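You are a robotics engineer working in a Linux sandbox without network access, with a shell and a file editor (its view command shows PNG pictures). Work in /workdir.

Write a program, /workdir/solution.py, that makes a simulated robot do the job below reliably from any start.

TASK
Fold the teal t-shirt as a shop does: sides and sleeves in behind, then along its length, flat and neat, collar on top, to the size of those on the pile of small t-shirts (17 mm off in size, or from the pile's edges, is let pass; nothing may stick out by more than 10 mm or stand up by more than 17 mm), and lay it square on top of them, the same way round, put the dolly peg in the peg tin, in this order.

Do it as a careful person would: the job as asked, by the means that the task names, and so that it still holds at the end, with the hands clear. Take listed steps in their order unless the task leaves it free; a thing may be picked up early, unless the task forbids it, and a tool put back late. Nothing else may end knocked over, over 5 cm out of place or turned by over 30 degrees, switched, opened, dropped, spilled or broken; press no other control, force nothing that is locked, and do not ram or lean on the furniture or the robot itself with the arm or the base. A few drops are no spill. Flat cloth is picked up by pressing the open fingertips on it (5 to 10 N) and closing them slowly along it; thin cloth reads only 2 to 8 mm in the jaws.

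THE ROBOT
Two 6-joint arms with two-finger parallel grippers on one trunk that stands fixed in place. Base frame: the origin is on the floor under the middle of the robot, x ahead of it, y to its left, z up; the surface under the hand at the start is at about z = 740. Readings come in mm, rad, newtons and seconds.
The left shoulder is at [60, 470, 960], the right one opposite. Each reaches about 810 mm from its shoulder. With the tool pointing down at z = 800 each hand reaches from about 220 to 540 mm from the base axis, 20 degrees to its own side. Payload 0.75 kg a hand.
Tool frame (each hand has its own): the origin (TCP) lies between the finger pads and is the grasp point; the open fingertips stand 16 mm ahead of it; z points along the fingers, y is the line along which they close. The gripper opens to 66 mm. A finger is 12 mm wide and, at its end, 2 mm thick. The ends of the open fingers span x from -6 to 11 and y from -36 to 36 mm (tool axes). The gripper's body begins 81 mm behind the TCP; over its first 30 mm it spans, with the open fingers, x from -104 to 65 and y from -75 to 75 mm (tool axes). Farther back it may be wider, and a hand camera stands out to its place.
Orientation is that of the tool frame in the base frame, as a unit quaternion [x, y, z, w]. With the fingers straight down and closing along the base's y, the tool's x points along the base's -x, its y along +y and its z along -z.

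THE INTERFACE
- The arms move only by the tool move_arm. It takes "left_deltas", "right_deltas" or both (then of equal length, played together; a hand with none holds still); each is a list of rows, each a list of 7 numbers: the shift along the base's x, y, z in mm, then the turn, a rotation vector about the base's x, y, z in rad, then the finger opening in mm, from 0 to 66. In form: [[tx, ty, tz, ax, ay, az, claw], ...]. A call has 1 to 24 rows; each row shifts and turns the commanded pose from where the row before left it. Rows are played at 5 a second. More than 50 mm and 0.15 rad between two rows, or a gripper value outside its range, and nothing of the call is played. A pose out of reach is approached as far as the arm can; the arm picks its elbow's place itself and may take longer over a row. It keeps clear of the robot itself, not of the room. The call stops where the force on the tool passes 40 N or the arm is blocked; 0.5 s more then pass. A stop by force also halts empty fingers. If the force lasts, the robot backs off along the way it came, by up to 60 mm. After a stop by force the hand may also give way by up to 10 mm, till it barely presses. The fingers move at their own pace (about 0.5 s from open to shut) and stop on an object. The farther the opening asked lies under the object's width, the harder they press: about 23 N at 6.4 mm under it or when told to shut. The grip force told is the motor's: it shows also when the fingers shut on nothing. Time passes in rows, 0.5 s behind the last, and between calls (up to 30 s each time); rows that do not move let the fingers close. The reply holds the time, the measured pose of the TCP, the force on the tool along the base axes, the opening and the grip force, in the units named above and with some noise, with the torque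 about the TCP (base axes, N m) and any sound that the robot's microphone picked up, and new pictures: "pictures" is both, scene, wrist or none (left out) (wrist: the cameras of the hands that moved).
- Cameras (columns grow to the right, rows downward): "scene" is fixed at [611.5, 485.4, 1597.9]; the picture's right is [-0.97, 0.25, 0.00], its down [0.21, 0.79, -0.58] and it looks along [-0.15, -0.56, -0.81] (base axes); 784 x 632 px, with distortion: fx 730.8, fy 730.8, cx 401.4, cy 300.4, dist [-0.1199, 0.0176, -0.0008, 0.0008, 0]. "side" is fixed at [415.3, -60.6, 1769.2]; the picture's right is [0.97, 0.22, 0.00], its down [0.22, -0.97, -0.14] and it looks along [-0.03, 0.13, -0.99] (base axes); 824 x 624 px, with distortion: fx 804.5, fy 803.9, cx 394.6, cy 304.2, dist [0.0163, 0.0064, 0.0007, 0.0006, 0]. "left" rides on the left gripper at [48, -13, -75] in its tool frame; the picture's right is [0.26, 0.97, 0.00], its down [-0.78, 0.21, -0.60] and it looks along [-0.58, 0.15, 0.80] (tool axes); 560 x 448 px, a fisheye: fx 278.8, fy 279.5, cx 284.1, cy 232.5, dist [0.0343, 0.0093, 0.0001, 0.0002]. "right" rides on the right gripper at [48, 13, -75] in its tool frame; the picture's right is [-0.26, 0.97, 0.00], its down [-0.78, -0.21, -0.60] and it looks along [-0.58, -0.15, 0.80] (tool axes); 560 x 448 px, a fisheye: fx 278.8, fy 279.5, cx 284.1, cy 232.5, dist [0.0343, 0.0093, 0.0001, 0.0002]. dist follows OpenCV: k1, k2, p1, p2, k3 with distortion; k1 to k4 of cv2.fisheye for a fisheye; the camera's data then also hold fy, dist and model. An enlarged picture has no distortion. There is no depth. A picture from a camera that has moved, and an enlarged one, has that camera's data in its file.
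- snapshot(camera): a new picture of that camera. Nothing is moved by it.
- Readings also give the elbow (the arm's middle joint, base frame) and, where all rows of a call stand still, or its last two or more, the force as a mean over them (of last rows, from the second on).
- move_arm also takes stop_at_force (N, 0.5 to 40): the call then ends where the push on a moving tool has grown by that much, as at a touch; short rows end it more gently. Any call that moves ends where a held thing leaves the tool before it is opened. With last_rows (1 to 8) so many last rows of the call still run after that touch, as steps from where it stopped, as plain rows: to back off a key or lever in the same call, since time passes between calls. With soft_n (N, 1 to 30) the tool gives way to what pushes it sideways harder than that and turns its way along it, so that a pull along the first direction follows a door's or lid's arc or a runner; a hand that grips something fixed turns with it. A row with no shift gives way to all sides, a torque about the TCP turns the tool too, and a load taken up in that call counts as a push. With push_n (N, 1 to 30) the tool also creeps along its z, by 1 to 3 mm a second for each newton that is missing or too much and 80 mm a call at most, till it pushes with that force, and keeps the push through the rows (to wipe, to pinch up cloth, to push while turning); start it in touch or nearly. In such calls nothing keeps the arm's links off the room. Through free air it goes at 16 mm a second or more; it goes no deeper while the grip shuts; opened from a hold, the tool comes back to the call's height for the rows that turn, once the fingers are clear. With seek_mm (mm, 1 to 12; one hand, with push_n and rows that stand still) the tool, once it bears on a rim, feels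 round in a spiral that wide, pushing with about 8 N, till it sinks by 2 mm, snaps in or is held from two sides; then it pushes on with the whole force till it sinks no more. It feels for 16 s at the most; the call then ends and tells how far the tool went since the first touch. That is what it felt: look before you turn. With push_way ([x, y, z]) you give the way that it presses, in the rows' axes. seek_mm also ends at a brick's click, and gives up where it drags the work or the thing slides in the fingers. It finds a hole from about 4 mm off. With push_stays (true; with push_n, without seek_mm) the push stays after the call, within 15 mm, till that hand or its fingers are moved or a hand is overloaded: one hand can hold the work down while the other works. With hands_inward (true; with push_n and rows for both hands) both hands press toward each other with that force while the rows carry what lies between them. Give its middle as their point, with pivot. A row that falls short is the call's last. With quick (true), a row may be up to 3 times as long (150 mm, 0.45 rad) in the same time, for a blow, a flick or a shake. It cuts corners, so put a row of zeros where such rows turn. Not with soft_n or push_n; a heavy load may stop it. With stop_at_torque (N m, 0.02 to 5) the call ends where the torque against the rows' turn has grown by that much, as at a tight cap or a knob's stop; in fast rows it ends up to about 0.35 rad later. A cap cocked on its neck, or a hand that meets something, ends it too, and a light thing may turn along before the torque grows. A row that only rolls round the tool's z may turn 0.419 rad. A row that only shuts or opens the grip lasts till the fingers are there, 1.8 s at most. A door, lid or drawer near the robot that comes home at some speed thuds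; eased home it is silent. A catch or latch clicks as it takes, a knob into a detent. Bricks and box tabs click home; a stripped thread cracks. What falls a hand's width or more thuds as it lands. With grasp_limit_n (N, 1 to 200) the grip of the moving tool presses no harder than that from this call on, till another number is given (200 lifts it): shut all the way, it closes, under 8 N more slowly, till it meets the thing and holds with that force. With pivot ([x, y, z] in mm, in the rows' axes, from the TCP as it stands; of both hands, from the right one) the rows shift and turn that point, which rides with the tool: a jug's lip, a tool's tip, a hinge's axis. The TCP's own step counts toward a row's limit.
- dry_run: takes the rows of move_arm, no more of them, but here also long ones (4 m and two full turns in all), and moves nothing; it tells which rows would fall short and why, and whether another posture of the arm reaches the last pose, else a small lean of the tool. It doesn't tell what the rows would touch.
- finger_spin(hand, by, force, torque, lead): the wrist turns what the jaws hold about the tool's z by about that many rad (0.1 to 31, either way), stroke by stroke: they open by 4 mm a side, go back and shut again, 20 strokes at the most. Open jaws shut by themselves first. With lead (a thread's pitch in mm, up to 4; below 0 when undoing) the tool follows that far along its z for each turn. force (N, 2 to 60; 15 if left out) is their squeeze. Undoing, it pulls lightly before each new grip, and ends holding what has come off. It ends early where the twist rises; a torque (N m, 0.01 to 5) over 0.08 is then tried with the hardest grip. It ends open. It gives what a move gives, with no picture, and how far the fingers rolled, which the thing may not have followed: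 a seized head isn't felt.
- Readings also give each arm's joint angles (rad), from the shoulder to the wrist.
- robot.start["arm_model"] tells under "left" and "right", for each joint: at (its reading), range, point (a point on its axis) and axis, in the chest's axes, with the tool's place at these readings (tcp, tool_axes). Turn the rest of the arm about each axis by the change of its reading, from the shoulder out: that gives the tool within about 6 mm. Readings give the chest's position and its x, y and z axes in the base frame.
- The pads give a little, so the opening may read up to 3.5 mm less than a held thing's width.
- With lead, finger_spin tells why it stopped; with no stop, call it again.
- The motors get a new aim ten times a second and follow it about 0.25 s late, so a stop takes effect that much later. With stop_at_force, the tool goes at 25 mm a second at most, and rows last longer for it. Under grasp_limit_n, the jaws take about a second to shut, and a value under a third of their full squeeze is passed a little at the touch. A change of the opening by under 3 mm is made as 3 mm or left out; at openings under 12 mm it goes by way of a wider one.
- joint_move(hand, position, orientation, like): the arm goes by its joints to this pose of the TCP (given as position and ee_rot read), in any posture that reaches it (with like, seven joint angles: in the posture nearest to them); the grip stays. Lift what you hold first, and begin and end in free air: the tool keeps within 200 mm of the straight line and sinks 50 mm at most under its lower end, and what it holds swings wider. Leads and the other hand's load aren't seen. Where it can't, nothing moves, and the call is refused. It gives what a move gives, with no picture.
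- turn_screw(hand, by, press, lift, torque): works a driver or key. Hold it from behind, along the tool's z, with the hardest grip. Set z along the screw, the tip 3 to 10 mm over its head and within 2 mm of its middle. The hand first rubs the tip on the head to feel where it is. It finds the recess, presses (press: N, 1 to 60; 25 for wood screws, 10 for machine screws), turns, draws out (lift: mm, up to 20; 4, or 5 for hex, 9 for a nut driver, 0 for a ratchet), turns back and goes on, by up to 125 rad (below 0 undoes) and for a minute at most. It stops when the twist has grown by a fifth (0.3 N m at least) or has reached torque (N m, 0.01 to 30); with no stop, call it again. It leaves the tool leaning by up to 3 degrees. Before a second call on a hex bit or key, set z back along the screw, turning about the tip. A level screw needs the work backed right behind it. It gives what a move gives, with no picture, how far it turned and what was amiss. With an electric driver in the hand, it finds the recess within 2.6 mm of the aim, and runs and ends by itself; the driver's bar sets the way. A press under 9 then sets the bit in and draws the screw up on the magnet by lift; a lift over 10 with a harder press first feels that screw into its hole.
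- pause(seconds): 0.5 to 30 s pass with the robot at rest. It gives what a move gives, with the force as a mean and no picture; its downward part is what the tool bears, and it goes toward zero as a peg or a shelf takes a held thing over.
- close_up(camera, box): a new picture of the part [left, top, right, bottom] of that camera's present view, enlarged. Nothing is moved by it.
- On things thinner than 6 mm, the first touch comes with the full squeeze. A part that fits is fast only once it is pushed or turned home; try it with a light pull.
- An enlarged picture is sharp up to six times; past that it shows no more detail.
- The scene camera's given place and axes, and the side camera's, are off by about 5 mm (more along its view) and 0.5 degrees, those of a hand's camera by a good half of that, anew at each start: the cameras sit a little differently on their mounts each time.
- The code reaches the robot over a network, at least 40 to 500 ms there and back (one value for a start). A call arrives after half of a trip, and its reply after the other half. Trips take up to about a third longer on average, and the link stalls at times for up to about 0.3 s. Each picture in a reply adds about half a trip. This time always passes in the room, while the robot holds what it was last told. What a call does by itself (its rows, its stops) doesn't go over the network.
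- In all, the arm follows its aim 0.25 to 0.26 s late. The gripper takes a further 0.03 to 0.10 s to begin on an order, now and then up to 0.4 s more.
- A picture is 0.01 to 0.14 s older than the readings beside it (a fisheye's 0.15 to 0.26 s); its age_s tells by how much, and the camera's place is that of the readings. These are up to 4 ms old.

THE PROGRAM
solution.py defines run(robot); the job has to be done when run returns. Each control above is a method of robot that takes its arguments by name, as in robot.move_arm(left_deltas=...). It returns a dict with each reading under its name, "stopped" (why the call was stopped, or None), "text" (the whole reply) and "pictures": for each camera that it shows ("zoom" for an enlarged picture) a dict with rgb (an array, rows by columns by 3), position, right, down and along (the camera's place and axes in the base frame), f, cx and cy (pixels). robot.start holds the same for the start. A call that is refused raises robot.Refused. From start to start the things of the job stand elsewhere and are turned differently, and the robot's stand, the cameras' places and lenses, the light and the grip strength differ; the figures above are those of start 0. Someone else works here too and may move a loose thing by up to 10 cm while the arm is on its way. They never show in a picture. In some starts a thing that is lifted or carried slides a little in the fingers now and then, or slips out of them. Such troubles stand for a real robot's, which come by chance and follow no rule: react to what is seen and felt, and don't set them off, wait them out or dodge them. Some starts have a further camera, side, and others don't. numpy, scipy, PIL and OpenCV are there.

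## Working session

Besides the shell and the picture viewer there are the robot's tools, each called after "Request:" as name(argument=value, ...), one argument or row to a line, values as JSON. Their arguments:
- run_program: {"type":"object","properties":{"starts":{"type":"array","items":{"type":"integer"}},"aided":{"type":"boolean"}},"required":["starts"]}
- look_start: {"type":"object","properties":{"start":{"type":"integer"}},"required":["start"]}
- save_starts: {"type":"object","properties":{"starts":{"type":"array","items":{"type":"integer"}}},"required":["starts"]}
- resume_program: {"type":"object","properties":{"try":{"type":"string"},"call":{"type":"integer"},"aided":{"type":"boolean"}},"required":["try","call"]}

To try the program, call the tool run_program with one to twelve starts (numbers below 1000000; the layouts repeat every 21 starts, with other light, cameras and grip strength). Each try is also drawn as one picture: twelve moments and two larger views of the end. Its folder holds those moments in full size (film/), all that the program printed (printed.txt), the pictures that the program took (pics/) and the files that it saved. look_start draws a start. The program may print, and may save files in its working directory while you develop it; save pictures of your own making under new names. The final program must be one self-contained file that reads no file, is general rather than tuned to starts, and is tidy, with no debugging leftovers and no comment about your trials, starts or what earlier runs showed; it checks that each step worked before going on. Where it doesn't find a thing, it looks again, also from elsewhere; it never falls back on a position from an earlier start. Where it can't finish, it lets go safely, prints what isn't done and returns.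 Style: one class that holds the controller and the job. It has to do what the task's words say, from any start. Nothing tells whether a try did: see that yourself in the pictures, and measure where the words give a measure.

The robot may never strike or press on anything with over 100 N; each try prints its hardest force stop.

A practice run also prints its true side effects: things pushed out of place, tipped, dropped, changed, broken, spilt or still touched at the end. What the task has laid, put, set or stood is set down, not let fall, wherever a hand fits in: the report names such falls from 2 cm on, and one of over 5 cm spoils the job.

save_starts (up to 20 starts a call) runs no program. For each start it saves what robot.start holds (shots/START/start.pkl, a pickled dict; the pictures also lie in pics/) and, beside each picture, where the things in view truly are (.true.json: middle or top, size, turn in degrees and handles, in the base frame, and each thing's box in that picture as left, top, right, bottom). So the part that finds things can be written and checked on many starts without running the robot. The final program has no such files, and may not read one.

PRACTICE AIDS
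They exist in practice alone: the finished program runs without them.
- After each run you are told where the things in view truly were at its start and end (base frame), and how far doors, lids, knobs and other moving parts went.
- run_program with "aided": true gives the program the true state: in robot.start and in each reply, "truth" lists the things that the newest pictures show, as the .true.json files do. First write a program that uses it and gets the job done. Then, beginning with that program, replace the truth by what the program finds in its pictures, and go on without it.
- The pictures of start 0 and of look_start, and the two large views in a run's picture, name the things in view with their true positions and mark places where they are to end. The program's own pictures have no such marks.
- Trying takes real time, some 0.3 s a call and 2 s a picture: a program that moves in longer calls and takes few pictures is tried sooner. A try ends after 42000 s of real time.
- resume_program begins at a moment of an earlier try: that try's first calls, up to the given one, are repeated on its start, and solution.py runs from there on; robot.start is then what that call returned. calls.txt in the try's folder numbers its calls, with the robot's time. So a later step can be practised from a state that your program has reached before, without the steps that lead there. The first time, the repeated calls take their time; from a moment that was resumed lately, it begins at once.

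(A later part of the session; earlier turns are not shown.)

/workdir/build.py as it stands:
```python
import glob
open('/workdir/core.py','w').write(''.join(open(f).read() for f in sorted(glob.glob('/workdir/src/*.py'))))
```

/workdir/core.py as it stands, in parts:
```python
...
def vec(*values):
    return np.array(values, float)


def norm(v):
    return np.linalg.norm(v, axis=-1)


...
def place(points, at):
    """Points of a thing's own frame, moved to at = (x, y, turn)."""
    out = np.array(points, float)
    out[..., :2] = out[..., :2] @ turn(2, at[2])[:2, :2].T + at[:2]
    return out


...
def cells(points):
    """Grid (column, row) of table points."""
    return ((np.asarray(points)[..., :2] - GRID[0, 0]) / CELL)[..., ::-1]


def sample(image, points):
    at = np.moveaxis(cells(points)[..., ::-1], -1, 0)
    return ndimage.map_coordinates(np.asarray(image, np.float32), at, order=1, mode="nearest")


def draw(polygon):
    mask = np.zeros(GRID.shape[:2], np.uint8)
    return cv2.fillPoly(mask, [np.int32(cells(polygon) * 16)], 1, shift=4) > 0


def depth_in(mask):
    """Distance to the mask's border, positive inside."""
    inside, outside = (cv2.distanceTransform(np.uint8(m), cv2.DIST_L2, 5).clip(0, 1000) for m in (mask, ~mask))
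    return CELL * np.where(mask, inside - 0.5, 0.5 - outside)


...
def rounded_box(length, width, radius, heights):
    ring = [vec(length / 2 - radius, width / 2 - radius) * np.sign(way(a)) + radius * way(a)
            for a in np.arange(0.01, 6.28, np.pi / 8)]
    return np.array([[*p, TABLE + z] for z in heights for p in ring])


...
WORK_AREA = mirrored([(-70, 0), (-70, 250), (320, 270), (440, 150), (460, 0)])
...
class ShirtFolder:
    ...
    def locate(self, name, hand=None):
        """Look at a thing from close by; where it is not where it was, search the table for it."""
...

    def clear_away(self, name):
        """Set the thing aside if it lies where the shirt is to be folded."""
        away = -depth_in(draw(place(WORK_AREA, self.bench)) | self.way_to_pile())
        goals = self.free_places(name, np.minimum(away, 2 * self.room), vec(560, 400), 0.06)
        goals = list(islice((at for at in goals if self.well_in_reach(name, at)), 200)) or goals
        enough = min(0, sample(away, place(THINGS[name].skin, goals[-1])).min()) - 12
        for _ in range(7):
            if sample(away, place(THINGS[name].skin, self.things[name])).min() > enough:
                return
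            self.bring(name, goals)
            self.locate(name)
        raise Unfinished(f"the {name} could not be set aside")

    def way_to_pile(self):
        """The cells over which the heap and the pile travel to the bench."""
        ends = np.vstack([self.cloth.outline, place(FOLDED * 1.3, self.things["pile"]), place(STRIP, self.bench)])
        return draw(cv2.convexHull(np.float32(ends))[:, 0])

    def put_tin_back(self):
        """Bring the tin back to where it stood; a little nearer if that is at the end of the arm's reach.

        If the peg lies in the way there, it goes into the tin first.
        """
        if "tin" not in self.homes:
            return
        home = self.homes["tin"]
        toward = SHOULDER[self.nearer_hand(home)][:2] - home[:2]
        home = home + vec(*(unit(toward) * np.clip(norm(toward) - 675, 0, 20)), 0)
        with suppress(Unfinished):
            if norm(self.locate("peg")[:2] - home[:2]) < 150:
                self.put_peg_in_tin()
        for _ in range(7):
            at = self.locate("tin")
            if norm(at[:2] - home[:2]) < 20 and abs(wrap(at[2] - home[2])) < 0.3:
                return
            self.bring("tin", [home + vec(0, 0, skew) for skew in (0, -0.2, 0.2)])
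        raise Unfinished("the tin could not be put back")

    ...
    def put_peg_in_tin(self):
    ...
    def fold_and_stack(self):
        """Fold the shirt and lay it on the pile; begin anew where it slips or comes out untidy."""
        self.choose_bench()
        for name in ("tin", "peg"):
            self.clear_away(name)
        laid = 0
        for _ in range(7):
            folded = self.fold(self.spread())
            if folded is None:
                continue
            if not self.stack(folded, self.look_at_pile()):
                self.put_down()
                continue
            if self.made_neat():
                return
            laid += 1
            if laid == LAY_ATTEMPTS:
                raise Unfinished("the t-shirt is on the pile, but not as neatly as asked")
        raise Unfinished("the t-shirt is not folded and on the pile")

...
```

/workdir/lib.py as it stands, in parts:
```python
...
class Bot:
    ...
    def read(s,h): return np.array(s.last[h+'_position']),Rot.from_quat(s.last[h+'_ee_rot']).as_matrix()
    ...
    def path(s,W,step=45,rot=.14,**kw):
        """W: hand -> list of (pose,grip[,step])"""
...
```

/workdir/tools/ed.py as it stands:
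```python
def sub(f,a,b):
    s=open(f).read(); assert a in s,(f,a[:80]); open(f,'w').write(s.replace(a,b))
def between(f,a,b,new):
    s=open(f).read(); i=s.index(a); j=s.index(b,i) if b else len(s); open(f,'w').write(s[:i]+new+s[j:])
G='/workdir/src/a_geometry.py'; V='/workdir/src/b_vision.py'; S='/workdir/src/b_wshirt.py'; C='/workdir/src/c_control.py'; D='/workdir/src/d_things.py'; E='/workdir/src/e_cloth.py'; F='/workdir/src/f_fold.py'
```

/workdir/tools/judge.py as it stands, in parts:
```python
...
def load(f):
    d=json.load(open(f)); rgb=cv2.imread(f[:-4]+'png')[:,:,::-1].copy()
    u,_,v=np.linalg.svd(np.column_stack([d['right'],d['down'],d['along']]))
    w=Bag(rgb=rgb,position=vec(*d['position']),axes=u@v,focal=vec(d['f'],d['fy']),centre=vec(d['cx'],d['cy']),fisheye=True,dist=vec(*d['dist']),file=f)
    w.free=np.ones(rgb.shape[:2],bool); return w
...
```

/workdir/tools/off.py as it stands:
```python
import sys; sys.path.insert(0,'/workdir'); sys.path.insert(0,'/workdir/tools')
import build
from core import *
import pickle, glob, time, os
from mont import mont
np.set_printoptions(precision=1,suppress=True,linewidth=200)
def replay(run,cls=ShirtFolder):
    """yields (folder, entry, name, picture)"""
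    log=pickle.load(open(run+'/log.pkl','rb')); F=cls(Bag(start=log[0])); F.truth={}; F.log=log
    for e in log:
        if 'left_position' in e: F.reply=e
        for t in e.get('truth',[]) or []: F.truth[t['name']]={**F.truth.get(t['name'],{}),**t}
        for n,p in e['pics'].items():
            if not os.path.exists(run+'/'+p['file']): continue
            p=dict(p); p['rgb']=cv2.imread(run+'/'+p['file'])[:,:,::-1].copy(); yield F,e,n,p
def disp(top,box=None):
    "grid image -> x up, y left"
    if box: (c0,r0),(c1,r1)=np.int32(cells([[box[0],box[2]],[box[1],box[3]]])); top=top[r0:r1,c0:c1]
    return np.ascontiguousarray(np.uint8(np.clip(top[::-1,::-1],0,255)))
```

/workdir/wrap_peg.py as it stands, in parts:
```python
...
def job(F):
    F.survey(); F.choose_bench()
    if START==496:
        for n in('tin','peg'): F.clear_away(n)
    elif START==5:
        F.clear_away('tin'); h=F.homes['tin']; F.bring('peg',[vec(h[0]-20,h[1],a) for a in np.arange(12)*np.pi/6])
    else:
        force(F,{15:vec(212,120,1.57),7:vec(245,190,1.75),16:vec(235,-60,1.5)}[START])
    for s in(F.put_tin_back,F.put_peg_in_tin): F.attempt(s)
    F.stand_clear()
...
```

```bash
cd /workdir; for k in 5 15 7 16; do echo == $k; grep -n -B1 -A7 "^CARRY" runs/056_start$k/out.txt | cut -c1-170; done; PYTHONPATH=$PYTHONPATH:/workdir:/workdir/tools python -c "
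from fake import *
L=pickle.load(open('layouts.pkl','rb'))
for k,l in L.items():
    xs=np.arange(100,500,2.)
    print(k,[xs[(sample(l.room,np.c_[xs,xs*0+y])>0).argmax()] for y in (-200,-60,120,190,300)],l.things['peg'])
"
```

```text
== 5
15-#31 move/<genexpr> t=61.9 real=8 l:[456. 129. 992.] t0.1 e=[-0.  2. -2.] Fz=-5 g=65.9
16:CARRY tin left tip [-35.  49. 768.] tilt 0.5 roll 0 cost 0.95 goal [760. 300.   6.]
17-#33 move/<genexpr> t=64.8 real=2 l:[436. 162. 817.] t0.5 e=[-2.  2.  2.] Fz=4 g=35.9
18-#34 move/<genexpr> t=66.8 real=1 l:[435. 160. 771.] t0.5 e=[-2.  1.  1.] Fz=4 g=2.3
19-#35 move/<genexpr> t=69.7 real=3 l:[736. 356. 780.] t0.5 e=[-3. -0. -4.] Fz=1 g=2.3
20-#36 move/<genexpr> t=70.7 real=1 l:[739. 356. 772.] t0.5 e=[ 0. -0.  2.] Fz=4 g=2.3
21-#37 move/<genexpr> t=72.5 real=1 l:[740. 358. 839.] t0.5 e=[1. 1. 4.] Fz=-5 g=15.3
22-CARRIED True
23-#38 move/<genexpr> t=74.1 real=1 l:[661. 323. 972.] t0.5 e=[-2. -0.  0.] Fz=2 g=65.5
24-#40 move/<genexpr> t=77.3 real=2 l:[321.  40. 856.] t0.1 e=[-1.  2. -1.] Fz=3 g=65.5
25:CARRY peg left tip [  0.   0. 742.] tilt 0.0 roll 0 cost 1.35 goal [454.2 111.9   0. ]
26-#42 move/<genexpr> t=81.8 real=2 l:[327.  32. 789.] t0.0 e=[-1.  4. -0.] Fz=3 g=35.7
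27-#43 move/<genexpr> t=83.8 real=1 l:[328.  31. 743.] t0.0 e=[ 1.  2. -1.] Fz=6 g=13.7
28-#44 move/<genexpr> t=86.1 real=3 l:[453. 112. 759.] t0.0 e=[-1.  0.  1.] Fz=2 g=13.7
29-#45 move/<genexpr> t=87.1 real=1 l:[455. 110. 746.] t0.0 e=[ 1. -1.  2.] Fz=2 g=13.7
30-#46 move/<genexpr> t=88.6 real=1 l:[455. 113. 810.] t0.0 e=[1. 1. 1.] Fz=-6 g=26.7
31-CARRIED True
32-#47 move/<genexpr> t=91.0 real=1 l:[446. 120. 857.] t0.1 e=[-0.  0.  0.] Fz=4 g=65.5
--
36-#56 move/<genexpr> t=114.3 real=1 l:[668. 325. 972.] t0.5 e=[ 0.  0. -0.] Fz=-4 g=65.5
37:CARRY tin left tip [-35. -49. 768.] tilt 0.5 roll 0 cost 0.75 goal [474.2 111.9   0. ]
38-#58 move/<genexpr> t=116.2 real=1 l:[715. 262. 813.] t0.5 e=[-2. -1. -2.] Fz=2 g=35.7
39-#59 move/<genexpr> t=118.1 real=1 l:[714. 262. 766.] t0.5 e=[-3. -1. -4.] Fz=6 g=2.3
40-#60 move/<genexpr> t=121.8 real=3 l:[441.  62. 880.] t0.5 e=[ 0. -0. -0.] Fz=-0 g=2.3
41-#61 move/<genexpr> t=124.3 real=3 l:[439.  60. 780.] t0.5 e=[-1. -2. 10.] Fz=12 g=2.9
42-#62 move/<genexpr> t=125.7 real=1 l:[440.  61. 837.] t0.5 e=[-1. -1.  2.] Fz=-6 g=16.0
43-CARRIED True
44-#63 move/<genexpr> t=128.1 real=1 l:[457. 127. 995.] t0.1 e=[-0.  0.  2.] Fz=-5 g=65.9
== 15
15-#31 move/<genexpr> t=66.9 real=4 l:[271. 112. 855.] t0.1 e=[-4.  2. -2.] Fz=3 g=66.0
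16:CARRY peg left tip [  0.   0. 744.] tilt 0.5 roll -1.5707963267948966 cost 6.59 goal [212.  120.    1.6]
17-#33 move/<genexpr> t=73.1 real=3 l:[280. 102. 793.] t0.5 e=[-0.  0.  2.] Fz=3 g=36.1
18-#34 move/<genexpr> t=75.3 real=2 l:[278. 104. 745.] t0.5 e=[-3.  2. -1.] Fz=8 g=13.8
19-#35 move/<genexpr> t=77.1 real=1 l:[213. 118. 760.] t0.5 e=[ 1. -2. -0.] Fz=-4 g=13.8
20-#36 move/<genexpr> t=78.4 real=1 l:[211. 121. 745.] t0.5 e=[-1.  1. -1.] Fz=2 g=13.8
21-#37 move/<genexpr> t=80.3 real=2 l:[211. 121. 810.] t0.5 e=[-1.  1. -1.] Fz=-5 g=26.7
22-    !! ['heard: thud']
23-CARRIED True
== 7
15-#31 move/<genexpr> t=61.0 real=3 l:[328. 148. 854.] t0.1 e=[-2.  2. -3.] Fz=3 g=65.9
16:CARRY peg left tip [  0.   0. 744.] tilt -0.2 roll -1.5707963267948966 cost 6.05 goal [245.  190.    1.8]
17-#33 move/<genexpr> t=65.6 real=2 l:[337. 138. 792.] t-0.2 e=[0. 1. 1.] Fz=3 g=35.9
18-#34 move/<genexpr> t=67.8 real=1 l:[337. 137. 745.] t-0.2 e=[ 0.  0. -1.] Fz=5 g=14.4
19-#35 move/<genexpr> t=70.3 real=2 l:[245. 188. 761.] t-0.2 e=[-0. -2.  1.] Fz=-4 g=14.4
20-#36 move/<genexpr> t=71.5 real=1 l:[244. 190. 746.] t-0.2 e=[-1.  0.  0.] Fz=4 g=14.4
21-#37 move/<genexpr> t=73.3 real=1 l:[244. 189. 811.] t-0.2 e=[-1. -1.  0.] Fz=-6 g=27.3
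22-    !! ['heard: thud']
23-CARRIED True
== 16
15-#31 move/<genexpr> t=62.6 real=4 r:[325. -87. 854.] t0.1 e=[-4. -2. -3.] Fz=2 g=65.9
16:CARRY peg right tip [  0.   0. 744.] tilt -0.3 roll -1.5707963267948966 cost 6.17 goal [235.  -60.    1.5]
17-#33 move/<genexpr> t=67.3 real=2 r:[336. -77. 792.] t-0.3 e=[ 1. -1.  1.] Fz=3 g=35.9
18-#34 move/<genexpr> t=69.4 real=1 r:[336. -76. 746.] t-0.3 e=[ 1. -0.  0.] Fz=7 g=14.5
19-#35 move/<genexpr> t=71.8 real=2 r:[236. -60. 761.] t-0.3 e=[ 1. -0.  1.] Fz=-1 g=0.0
20-    !! ['stopped in row 5 (right hand): the held thing left the tool; the commanded pose is now the measured one']
21-#36 move/<genexpr> t=73.4 real=1 r:[235. -60. 822.] t-0.3 e=[-1. -0. -4.] Fz=-6 g=13.0
22-CARRIED False
23-#37 move/<genexpr> t=77.2 real=2 l:[501.  69. 974.] t0.4 e=[ 2. -0. -8.] Fz=-4 g=65.9 r:[ 298. -470. 1078.] t0.0 e=[-2. -0. -2.] Fz=-4 g=65.9
24-#40 move/<genexpr> t=81.6 real=2 l:[ 300.  469. 1075.] t0.0 e=[ 0. -1. -5.] Fz=4 g=65.9 r:[231. -71. 856.] t0.1 e=[-1. -0. -1.] Fz=4 g=65.9
25:CARRY peg right tip [  0.   0. 742.] tilt 0.7 roll 0 cost 1.72 goal [559.4  15.8   0.5]
26-#42 move/<genexpr> t=85.2 real=2 r:[250. -79. 791.] t0.7 e=[ 1. -2.  2.] Fz=3 g=35.9
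27-#43 move/<genexpr> t=87.4 real=2 r:[252. -77. 746.] t0.7 e=[2. 0. 2.] Fz=9 g=13.7
28-#44 move/<genexpr> t=91.0 real=4 r:[558.  17. 812.] t0.7 e=[-2.  1. -2.] Fz=2 g=13.7
29-#45 move/<genexpr> t=93.1 real=2 r:[559.  19. 750.] t0.7 e=[-1.  4.  1.] Fz=5 g=13.7
30-#46 move/<genexpr> t=95.1 real=1 r:[557.  17. 810.] t0.7 e=[-3.  1. -4.] Fz=-5 g=26.7
31-CARRIED True
32-#47 move/<genexpr> t=99.3 real=2 l:[502.  69. 977.] t0.4 e=[ 1.  1. -4.] Fz=-4 g=65.9 r:[ 301. -467. 1079.] t0.0 e=[ 1.  3. -1.] Fz=-5 g=65.5
0 [np.float64(282.0), np.float64(282.0), np.float64(282.0), np.float64(282.0), np.float64(280.0)] [372.7 -13.8   2.2]
1 [np.float64(222.0), np.float64(222.0), np.float64(220.0), np.float64(220.0), np.float64(100.0)] [ 319.8 -197.7    1.7]
2 [np.float64(234.0), np.float64(232.0), np.float64(232.0), np.float64(232.0), np.float64(348.0)] [285.4  23.7   0.9]
3 [np.float64(284.0), np.float64(282.0), np.float64(282.0), np.float64(282.0), np.float64(100.0)] [489.8 -50.9   0.3]
4 [np.float64(224.0), np.float64(224.0), np.float64(226.0), np.float64(226.0), np.float64(228.0)] [240.3  79.6   1.2]
5 [np.float64(230.0), np.float64(228.0), np.float64(228.0), np.float64(228.0), np.float64(228.0)] [328.5  31.2   1.2]
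6 [np.float64(224.0), np.float64(224.0), np.float64(226.0), np.float64(226.0), np.float64(228.0)] [292.4  23.1   2. ]
7 [np.float64(270.0), np.float64(268.0), np.float64(268.0), np.float64(268.0), np.float64(268.0)] [337.2 138.9   1. ]
8 [np.float64(272.0), np.float64(272.0), np.float64(274.0), np.float64(274.0), np.float64(276.0)] [346.7  37.2   0.8]
9 [np.float64(230.0), np.float64(230.0), np.float64(228.0), np.float64(228.0), np.float64(228.0)] [411.3 149.2   2.2]
10 [np.float64(232.0), np.float64(230.0), np.float64(230.0), np.float64(230.0), np.float64(230.0)] [352.5 101.2   0.6]
11 [np.float64(222.0), np.float64(222.0), np.float64(224.0), np.float64(224.0), np.float64(226.0)] [329.1  35.4   0.6]
12 [np.float64(234.0), np.float64(234.0), np.float64(232.0), np.float64(232.0), np.float64(232.0)] [338.3 232.8   1.6]
13 [np.float64(436.0), np.float64(296.0), np.float64(202.0), np.float64(202.0), np.float64(202.0)] [242.4  95.4   2.3]
14 [np.float64(228.0), np.float64(226.0), np.float64(226.0), np.float64(226.0), np.float64(226.0)] [297.6 -86.5   0.8]
15 [np.float64(224.0), np.float64(226.0), np.float64(228.0), np.float64(228.0), np.float64(228.0)] [280.4 101.    1.7]
16 [np.float64(232.0), np.float64(232.0), np.float64(234.0), np.float64(234.0), np.float64(236.0)] [336.6 -76.1   1.9]
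17 [np.float64(276.0), np.float64(276.0), np.float64(276.0), np.float64(274.0), np.float64(274.0)] [366.3 103.7   0.4]
18 [np.float64(226.0), np.float64(228.0), np.float64(230.0), np.float64(230.0), np.float64(230.0)] [293.8  40.9   1.2]
19 [np.float64(220.0), np.float64(220.0), np.float64(220.0), np.float64(218.0), np.float64(218.0)] [319.5  68.7   2.1]
20 [np.float64(232.0), np.float64(230.0), np.float64(230.0), np.float64(230.0), np.float64(230.0)] [413.   24.1   1.2]
```

```bash
cd /workdir; sed -n 30,50p runs/056_start5/out.txt | cut -c1-170; python -c "
import cv2,numpy as np,glob
d='runs/056_start5/'
n=[f for f in sorted(glob.glob(d+'p0*.jpg')) if 48<=int(f.split('/p')[1][:3])<=66][:8]
im=[cv2.resize(cv2.imread(k),(560,448)) for k in n]
for i,k in zip(im,n): cv2.putText(i,k[-14:],(5,20),0,0.7,(0,0,255),2)
while len(im)<8: im.append(im[0]*0)
cv2.imwrite('m5.png',np.vstack([np.hstack(im[i:i+4]) for i in (0,4)]))
"
```

```text
#46 move/<genexpr> t=88.6 real=1 l:[455. 113. 810.] t0.0 e=[1. 1. 1.] Fz=-6 g=26.7
CARRIED True
#47 move/<genexpr> t=91.0 real=1 l:[446. 120. 857.] t0.1 e=[-0.  0.  0.] Fz=4 g=65.5
#49 move/<genexpr> t=93.6 real=1 l:[666. 326. 971.] t0.5 e=[ 1.  1. -1.] Fz=-3 g=65.5
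#52 move/<genexpr> t=96.6 real=2 l:[443. 120. 855.] t0.1 e=[-1. -0. -2.] Fz=3 g=65.5
#54 move/<genexpr> t=113.1 real=8 l:[668. 325. 970.] t0.5 e=[ 0. -0. -2.] Fz=-5 g=65.5
#56 move/<genexpr> t=114.3 real=1 l:[668. 325. 972.] t0.5 e=[ 0.  0. -0.] Fz=-4 g=65.5
CARRY tin left tip [-35. -49. 768.] tilt 0.5 roll 0 cost 0.75 goal [474.2 111.9   0. ]
#58 move/<genexpr> t=116.2 real=1 l:[715. 262. 813.] t0.5 e=[-2. -1. -2.] Fz=2 g=35.7
#59 move/<genexpr> t=118.1 real=1 l:[714. 262. 766.] t0.5 e=[-3. -1. -4.] Fz=6 g=2.3
#60 move/<genexpr> t=121.8 real=3 l:[441.  62. 880.] t0.5 e=[ 0. -0. -0.] Fz=-0 g=2.3
#61 move/<genexpr> t=124.3 real=3 l:[439.  60. 780.] t0.5 e=[-1. -2. 10.] Fz=12 g=2.9
#62 move/<genexpr> t=125.7 real=1 l:[440.  61. 837.] t0.5 e=[-1. -1.  2.] Fz=-6 g=16.0
CARRIED True
#63 move/<genexpr> t=128.1 real=1 l:[457. 127. 995.] t0.1 e=[-0.  0.  2.] Fz=-5 g=65.9
#65 move/<genexpr> t=129.3 real=1 l:[455. 116. 995.] t0.1 e=[-0. -1.  1.] Fz=-5 g=65.9
#68 move/<genexpr> t=131.2 real=1 l:[442. 120. 855.] t0.1 e=[-1. -0. -1.] Fz=2 g=65.9
#70 move/<genexpr> t=134.9 real=2 l:[ 411.  151. 1006.] t0.1 e=[  33.  -34. -134.] Fz=-5 g=65.9 r:[ 421. -415. 1134.] t0.1 e=[  43. -230.   -6.] Fz=6 g=65.9
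#71 move/<genexpr> t=138.4 real=2 l:[ 378.  184. 1139.] t0.1 e=[ 0. -1. -1.] Fz=-7 g=65.9 r:[ 378. -186. 1138.] t0.1 e=[ 0. -1. -2.] Fz=-9 g=65.9
#74 move/<genexpr> t=142.6 real=2 l:[ 300.  471. 1081.] t0.0 e=[-0.  1.  1.] Fz=4 g=65.9 r:[ 440. -724.  854.] t0.1 e=[-1.  0. -3.] Fz=4 g=65.9
#76 move/<genexpr> t=146.4 real=2 l:[ 401.  555. 1210.] t0.2 e=[ 1. -1. -0.] Fz=-10 g=65.9 r:[ 401. -556. 1210.] t0.2 e=[1. 0. 0.] Fz=-10 g=65.9
```

View /workdir/m5.png

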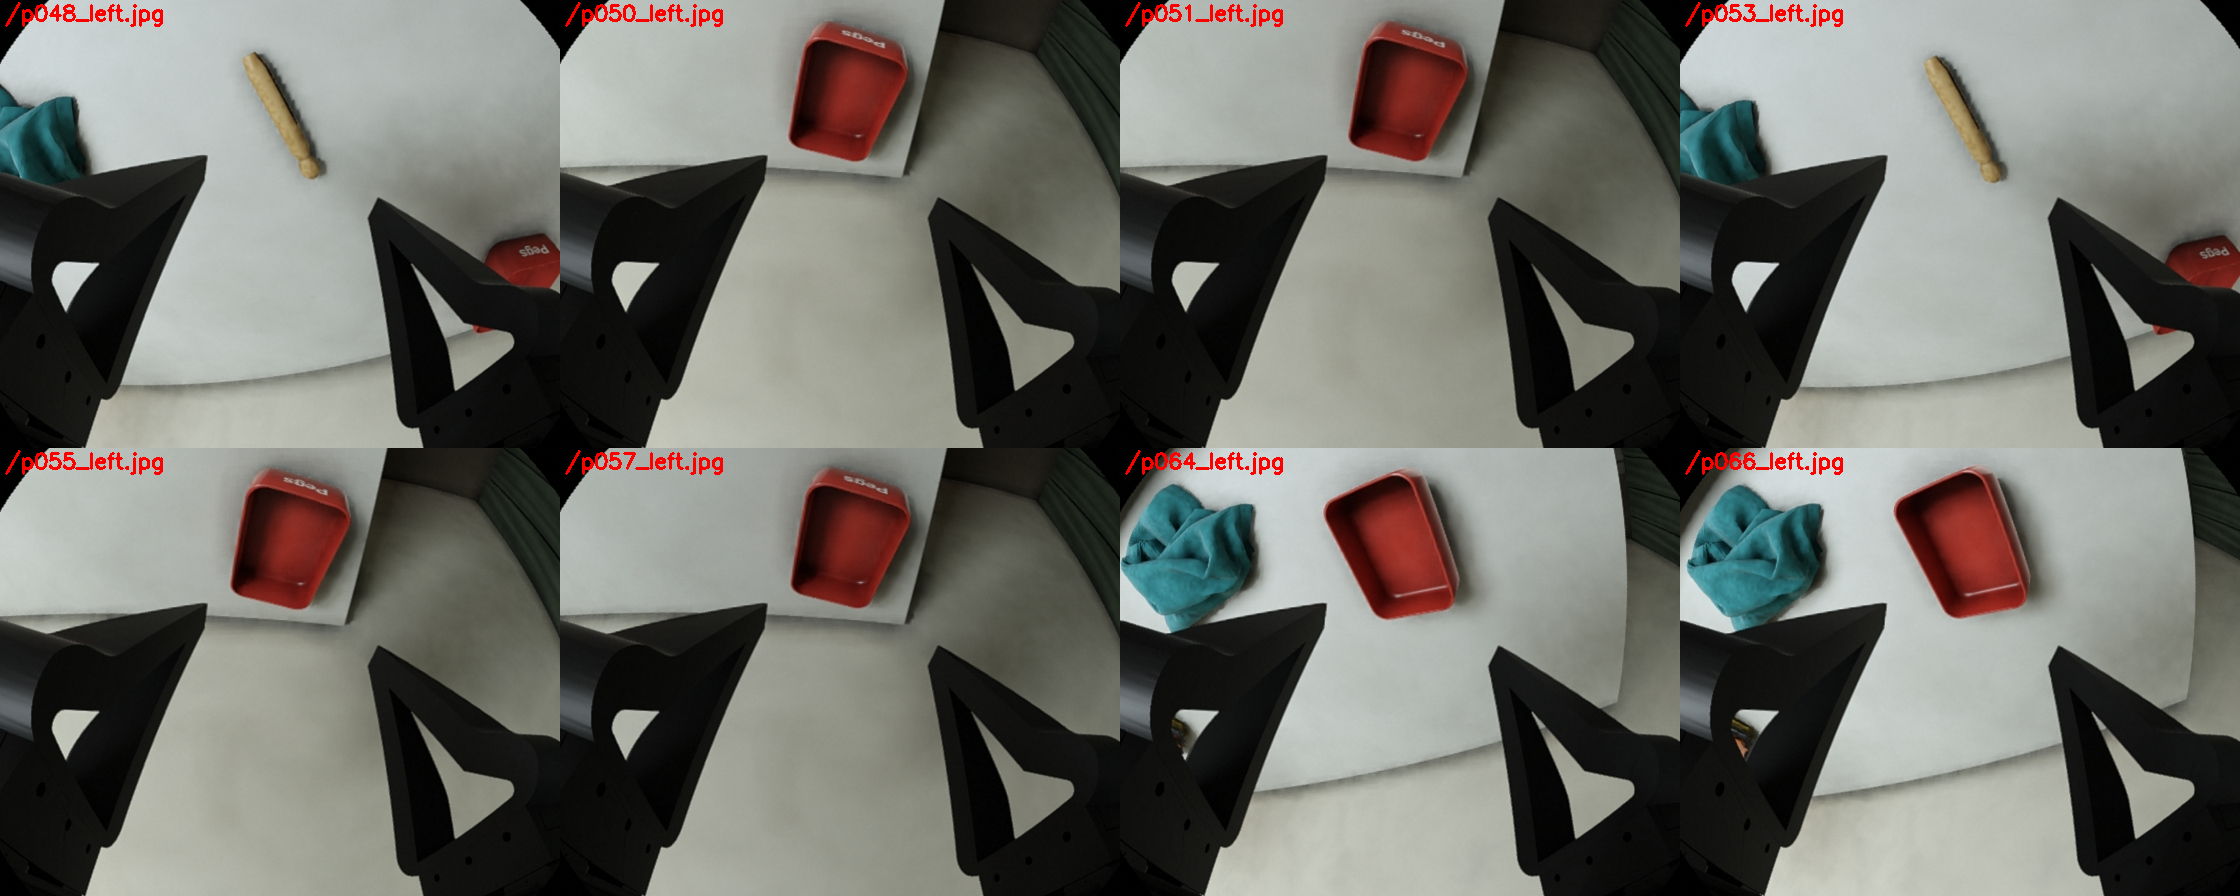

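```bash
cd /workdir; python - <<'E'
import sys; sys.path.insert(0,'tools')
from ed import *
sub(D,'''    def clear_away(self, name):
        """Set the thing aside if it lies where the shirt is to be folded."""
        away = -depth_in(draw(place(WORK_AREA, self.bench)) | self.way_to_pile())
''','''    def clear_away(self, name, cells):
        """Set the thing aside if it lies on these cells."""
        away = -depth_in(cells)
''')
sub(D,'''    def way_to_pile(self):
        """The cells over which the heap and the pile travel to the bench."""
''','''    def work_area(self):
        """The cells on which the shirt is folded, and over which it travels to the bench and to the pile."""
''')
sub(D,'''        return draw(cv2.convexHull(np.float32(ends))[:, 0])
''','''        return draw(place(WORK_AREA, self.bench)) | draw(cv2.convexHull(np.float32(ends))[:, 0])
''')
sub(D,'''        """Bring the tin back to where it stood; a little nearer if that is at the end of the arm's reach.

        If the peg lies in the way there, it goes into the tin first.
        """
''','''        """Bring the tin back to where it stood, with the peg out of its way; a little nearer if that is at the arm's end."""
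''')
sub(D,'''            if norm(self.locate("peg")[:2] - home[:2]) < 150:
                self.put_peg_in_tin()
''','''            self.locate("peg")
            self.clear_away("peg", draw(place(rounded_box(220, 170, 40, (0,)), home)))
''')
sub(F,'self.clear_away(name)','self.clear_away(name, self.work_area())')
s=open('wrap_peg.py').read()
s=s.replace("F.clear_away(n)","F.clear_away(n,F.work_area())").replace("F.clear_away('tin')","F.clear_away('tin',F.work_area())").replace("START==5:","START in(5,9,13):")
s=s.replace("{15:vec(212,120,1.57),7:vec(245,190,1.75),16:vec(235,-60,1.5)}","{15:vec(246,120,1.57),19:vec(240,190,1.65),16:vec(250,-60,1.55)}")
open('wrap_peg.py','w').write(s)
E
python build.py; cp wrap_peg.py solution.py; awk 'length>130{print FILENAME": "FNR": "length}' src/*.py
```

```text
(no output)
```

Request:
run_program(
  starts=[5,9,13,15,19,16],
  aided=true,
)

```text
start 5: the program ran to its end; ended at 140 s after 82 calls; force stops 0; side effects: none; picture: runs/057_start5/film.png
truly, at the start (base frame, mm): teal t-shirt middle [335.0, -171.0, 766.0], its own corners (two of the hem, then the upper outer ends) [[350.0, -182.0, 741.0], [334.0, -117.0, 741.0], [324.0, -76.0, 745.0], [377.0, -260.0, 741.0]], the middle of its top edge [368.0, -60.0, 741.0], 24% lying open; dolly peg middle [325.0, 33.0, 747.0], turned 161.0 degrees; peg tin top [470.0, 115.0, 744.0], turned -88.0 degrees; peg tin middle [470.0, 115.0, 765.0], turned -88.0 degrees
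truly, at the end (base frame, mm): teal t-shirt middle [335.0, -171.0, 766.0], its own corners (two of the hem, then the upper outer ends) [[350.0, -182.0, 741.0], [334.0, -117.0, 741.0], [324.0, -76.0, 745.0], [377.0, -260.0, 741.0]], the middle of its top edge [368.0, -60.0, 741.0], 24% lying open; dolly peg middle [468.0, 125.0, 751.0], turned 93.0 degrees; peg tin top [468.0, 121.0, 744.0], turned -88.0 degrees; folded orange t-shirt middle [518.0, -666.0, 792.0], turned -69.0 degrees; folded grey t-shirt middle [529.0, -667.0, 771.0], turned -68.0 degrees; folded yellow t-shirt middle [521.0, -662.0, 750.0], turned -70.0 degrees

start 9: the program ran to its end; ended at 174 s after 84 calls; force stops 0; side effects: none; picture: runs/057_start9/film.png
truly, at the start (base frame, mm): teal t-shirt middle [474.0, -227.0, 766.0], its own corners (two of the hem, then the upper outer ends) [[488.0, -239.0, 741.0], [477.0, -173.0, 741.0], [470.0, -132.0, 745.0], [509.0, -319.0, 741.0]], the middle of its top edge [515.0, -120.0, 741.0], 24% lying open; dolly peg middle [406.0, 149.0, 747.0], turned -144.0 degrees; peg tin top [558.0, 56.0, 744.0], turned -56.0 degrees; peg tin middle [558.0, 56.0, 765.0], turned -56.0 degrees
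truly, at the end (base frame, mm): teal t-shirt middle [474.0, -227.0, 766.0], its own corners (two of the hem, then the upper outer ends) [[488.0, -239.0, 741.0], [477.0, -173.0, 741.0], [470.0, -132.0, 745.0], [509.0, -319.0, 741.0]], the middle of its top edge [515.0, -120.0, 741.0], 24% lying open; dolly peg middle [561.0, 50.0, 751.0], turned -87.0 degrees; peg tin top [556.0, 59.0, 744.0], turned -55.0 degrees; folded orange t-shirt middle [514.0, -645.0, 792.0], turned -115.0 degrees; folded grey t-shirt middle [521.0, -648.0, 771.0], turned -114.0 degrees; folded yellow t-shirt middle [517.0, -639.0, 750.0], turned -116.0 degrees

start 13: the program ran to its end; ended at 155 s after 75 calls; force stops 0; side effects: none; picture: runs/057_start13/film.png
truly, at the start (base frame, mm): teal t-shirt middle [513.0, 48.0, 766.0], its own corners (two of the hem, then the upper outer ends) [[530.0, 58.0, 741.0], [464.0, 67.0, 741.0], [422.0, 72.0, 745.0], [612.0, 54.0, 741.0]], the middle of its top edge [423.0, 119.0, 741.0], 24% lying open; dolly peg middle [243.0, 97.0, 747.0], turned -139.0 degrees; peg tin top [290.0, 256.0, 744.0], turned -64.0 degrees; peg tin middle [290.0, 256.0, 765.0], turned -64.0 degrees
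truly, at the end (base frame, mm): teal t-shirt middle [513.0, 48.0, 766.0], its own corners (two of the hem, then the upper outer ends) [[530.0, 58.0, 741.0], [464.0, 67.0, 741.0], [422.0, 72.0, 745.0], [612.0, 54.0, 741.0]], the middle of its top edge [423.0, 119.0, 741.0], 24% lying open; dolly peg middle [290.0, 254.0, 751.0], turned 117.0 degrees; peg tin top [290.0, 256.0, 744.0], turned -64.0 degrees; peg tin middle [290.0, 256.0, 765.0], turned -64.0 degrees

start 15: the program ran to its end; ended at 117 s after 52 calls; force stops 0; side effects: none; picture: runs/057_start15/film.png
truly, at the start (base frame, mm): teal t-shirt middle [408.0, -176.0, 766.0], its own corners (two of the hem, then the upper outer ends) [[425.0, -183.0, 741.0], [396.0, -124.0, 741.0], [376.0, -86.0, 745.0], [469.0, -254.0, 741.0]], the middle of its top edge [416.0, -61.0, 741.0], 24% lying open; dolly peg middle [274.0, 101.0, 747.0], turned 9.0 degrees; peg tin top [558.0, 151.0, 744.0], turned -59.0 degrees; peg tin middle [558.0, 151.0, 765.0], turned -59.0 degrees
truly, at the end (base frame, mm): teal t-shirt middle [408.0, -176.0, 766.0], its own corners (two of the hem, then the upper outer ends) [[425.0, -183.0, 741.0], [396.0, -124.0, 741.0], [376.0, -86.0, 745.0], [469.0, -254.0, 741.0]], the middle of its top edge [416.0, -61.0, 741.0], 24% lying open; dolly peg middle [559.0, 153.0, 751.0], turned 122.0 degrees; peg tin top [558.0, 151.0, 744.0], turned -59.0 degrees; folded orange t-shirt middle [459.0, -587.0, 792.0], turned -73.0 degrees; folded grey t-shirt middle [470.0, -586.0, 771.0], turned -72.0 degrees; folded yellow t-shirt middle [463.0, -580.0, 750.0], turned -74.0 degrees

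start 19: the program ran to its end; ended at 135 s after 65 calls; force stops 0; side effects: none; picture: runs/057_start19/film.png
truly, at the start (base frame, mm): teal t-shirt middle [435.0, -159.0, 766.0], its own corners (two of the hem, then the upper outer ends) [[449.0, -172.0, 741.0], [440.0, -106.0, 741.0], [433.0, -64.0, 745.0], [468.0, -252.0, 741.0]], the middle of its top edge [479.0, -52.0, 741.0], 24% lying open; dolly peg middle [321.0, 69.0, 747.0], turned 31.0 degrees; peg tin top [503.0, 176.0, 744.0], turned -86.0 degrees; peg tin middle [503.0, 176.0, 765.0], turned -86.0 degrees
truly, at the end (base frame, mm): teal t-shirt middle [435.0, -159.0, 766.0], its own corners (two of the hem, then the upper outer ends) [[449.0, -172.0, 741.0], [440.0, -106.0, 741.0], [433.0, -64.0, 745.0], [468.0, -252.0, 741.0]], the middle of its top edge [479.0, -52.0, 741.0], 24% lying open; dolly peg middle [506.0, 176.0, 751.0], turned 94.0 degrees; peg tin top [504.0, 176.0, 744.0], turned -86.0 degrees; folded orange t-shirt middle [544.0, -500.0, 792.0], turned -81.0 degrees; folded grey t-shirt middle [556.0, -495.0, 771.0], turned -80.0 degrees; folded yellow t-shirt middle [550.0, -491.0, 750.0], turned -82.0 degrees

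start 16: the program ran to its end; ended at 131 s after 64 calls; force stops 0; side effects: none; picture: runs/057_start16/film.png
truly, at the start (base frame, mm): teal t-shirt middle [486.0, -258.0, 766.0], its own corners (two of the hem, then the upper outer ends) [[501.0, -269.0, 741.0], [486.0, -204.0, 741.0], [477.0, -163.0, 745.0], [525.0, -349.0, 741.0]], the middle of its top edge [522.0, -149.0, 741.0], 24% lying open; dolly peg middle [326.0, -75.0, 747.0], turned 19.0 degrees; peg tin top [547.0, 18.0, 744.0], turned -79.0 degrees; peg tin middle [547.0, 18.0, 765.0], turned -79.0 degrees
truly, at the end (base frame, mm): teal t-shirt middle [486.0, -258.0, 766.0], its own corners (two of the hem, then the upper outer ends) [[501.0, -269.0, 741.0], [486.0, -204.0, 741.0], [477.0, -163.0, 745.0], [525.0, -349.0, 741.0]], the middle of its top edge [522.0, -149.0, 741.0], 24% lying open; dolly peg middle [550.0, 14.0, 751.0], turned 85.0 degrees; peg tin top [546.0, 21.0, 744.0], turned -81.0 degrees; folded orange t-shirt middle [432.0, -750.0, 792.0], turned -72.0 degrees
```

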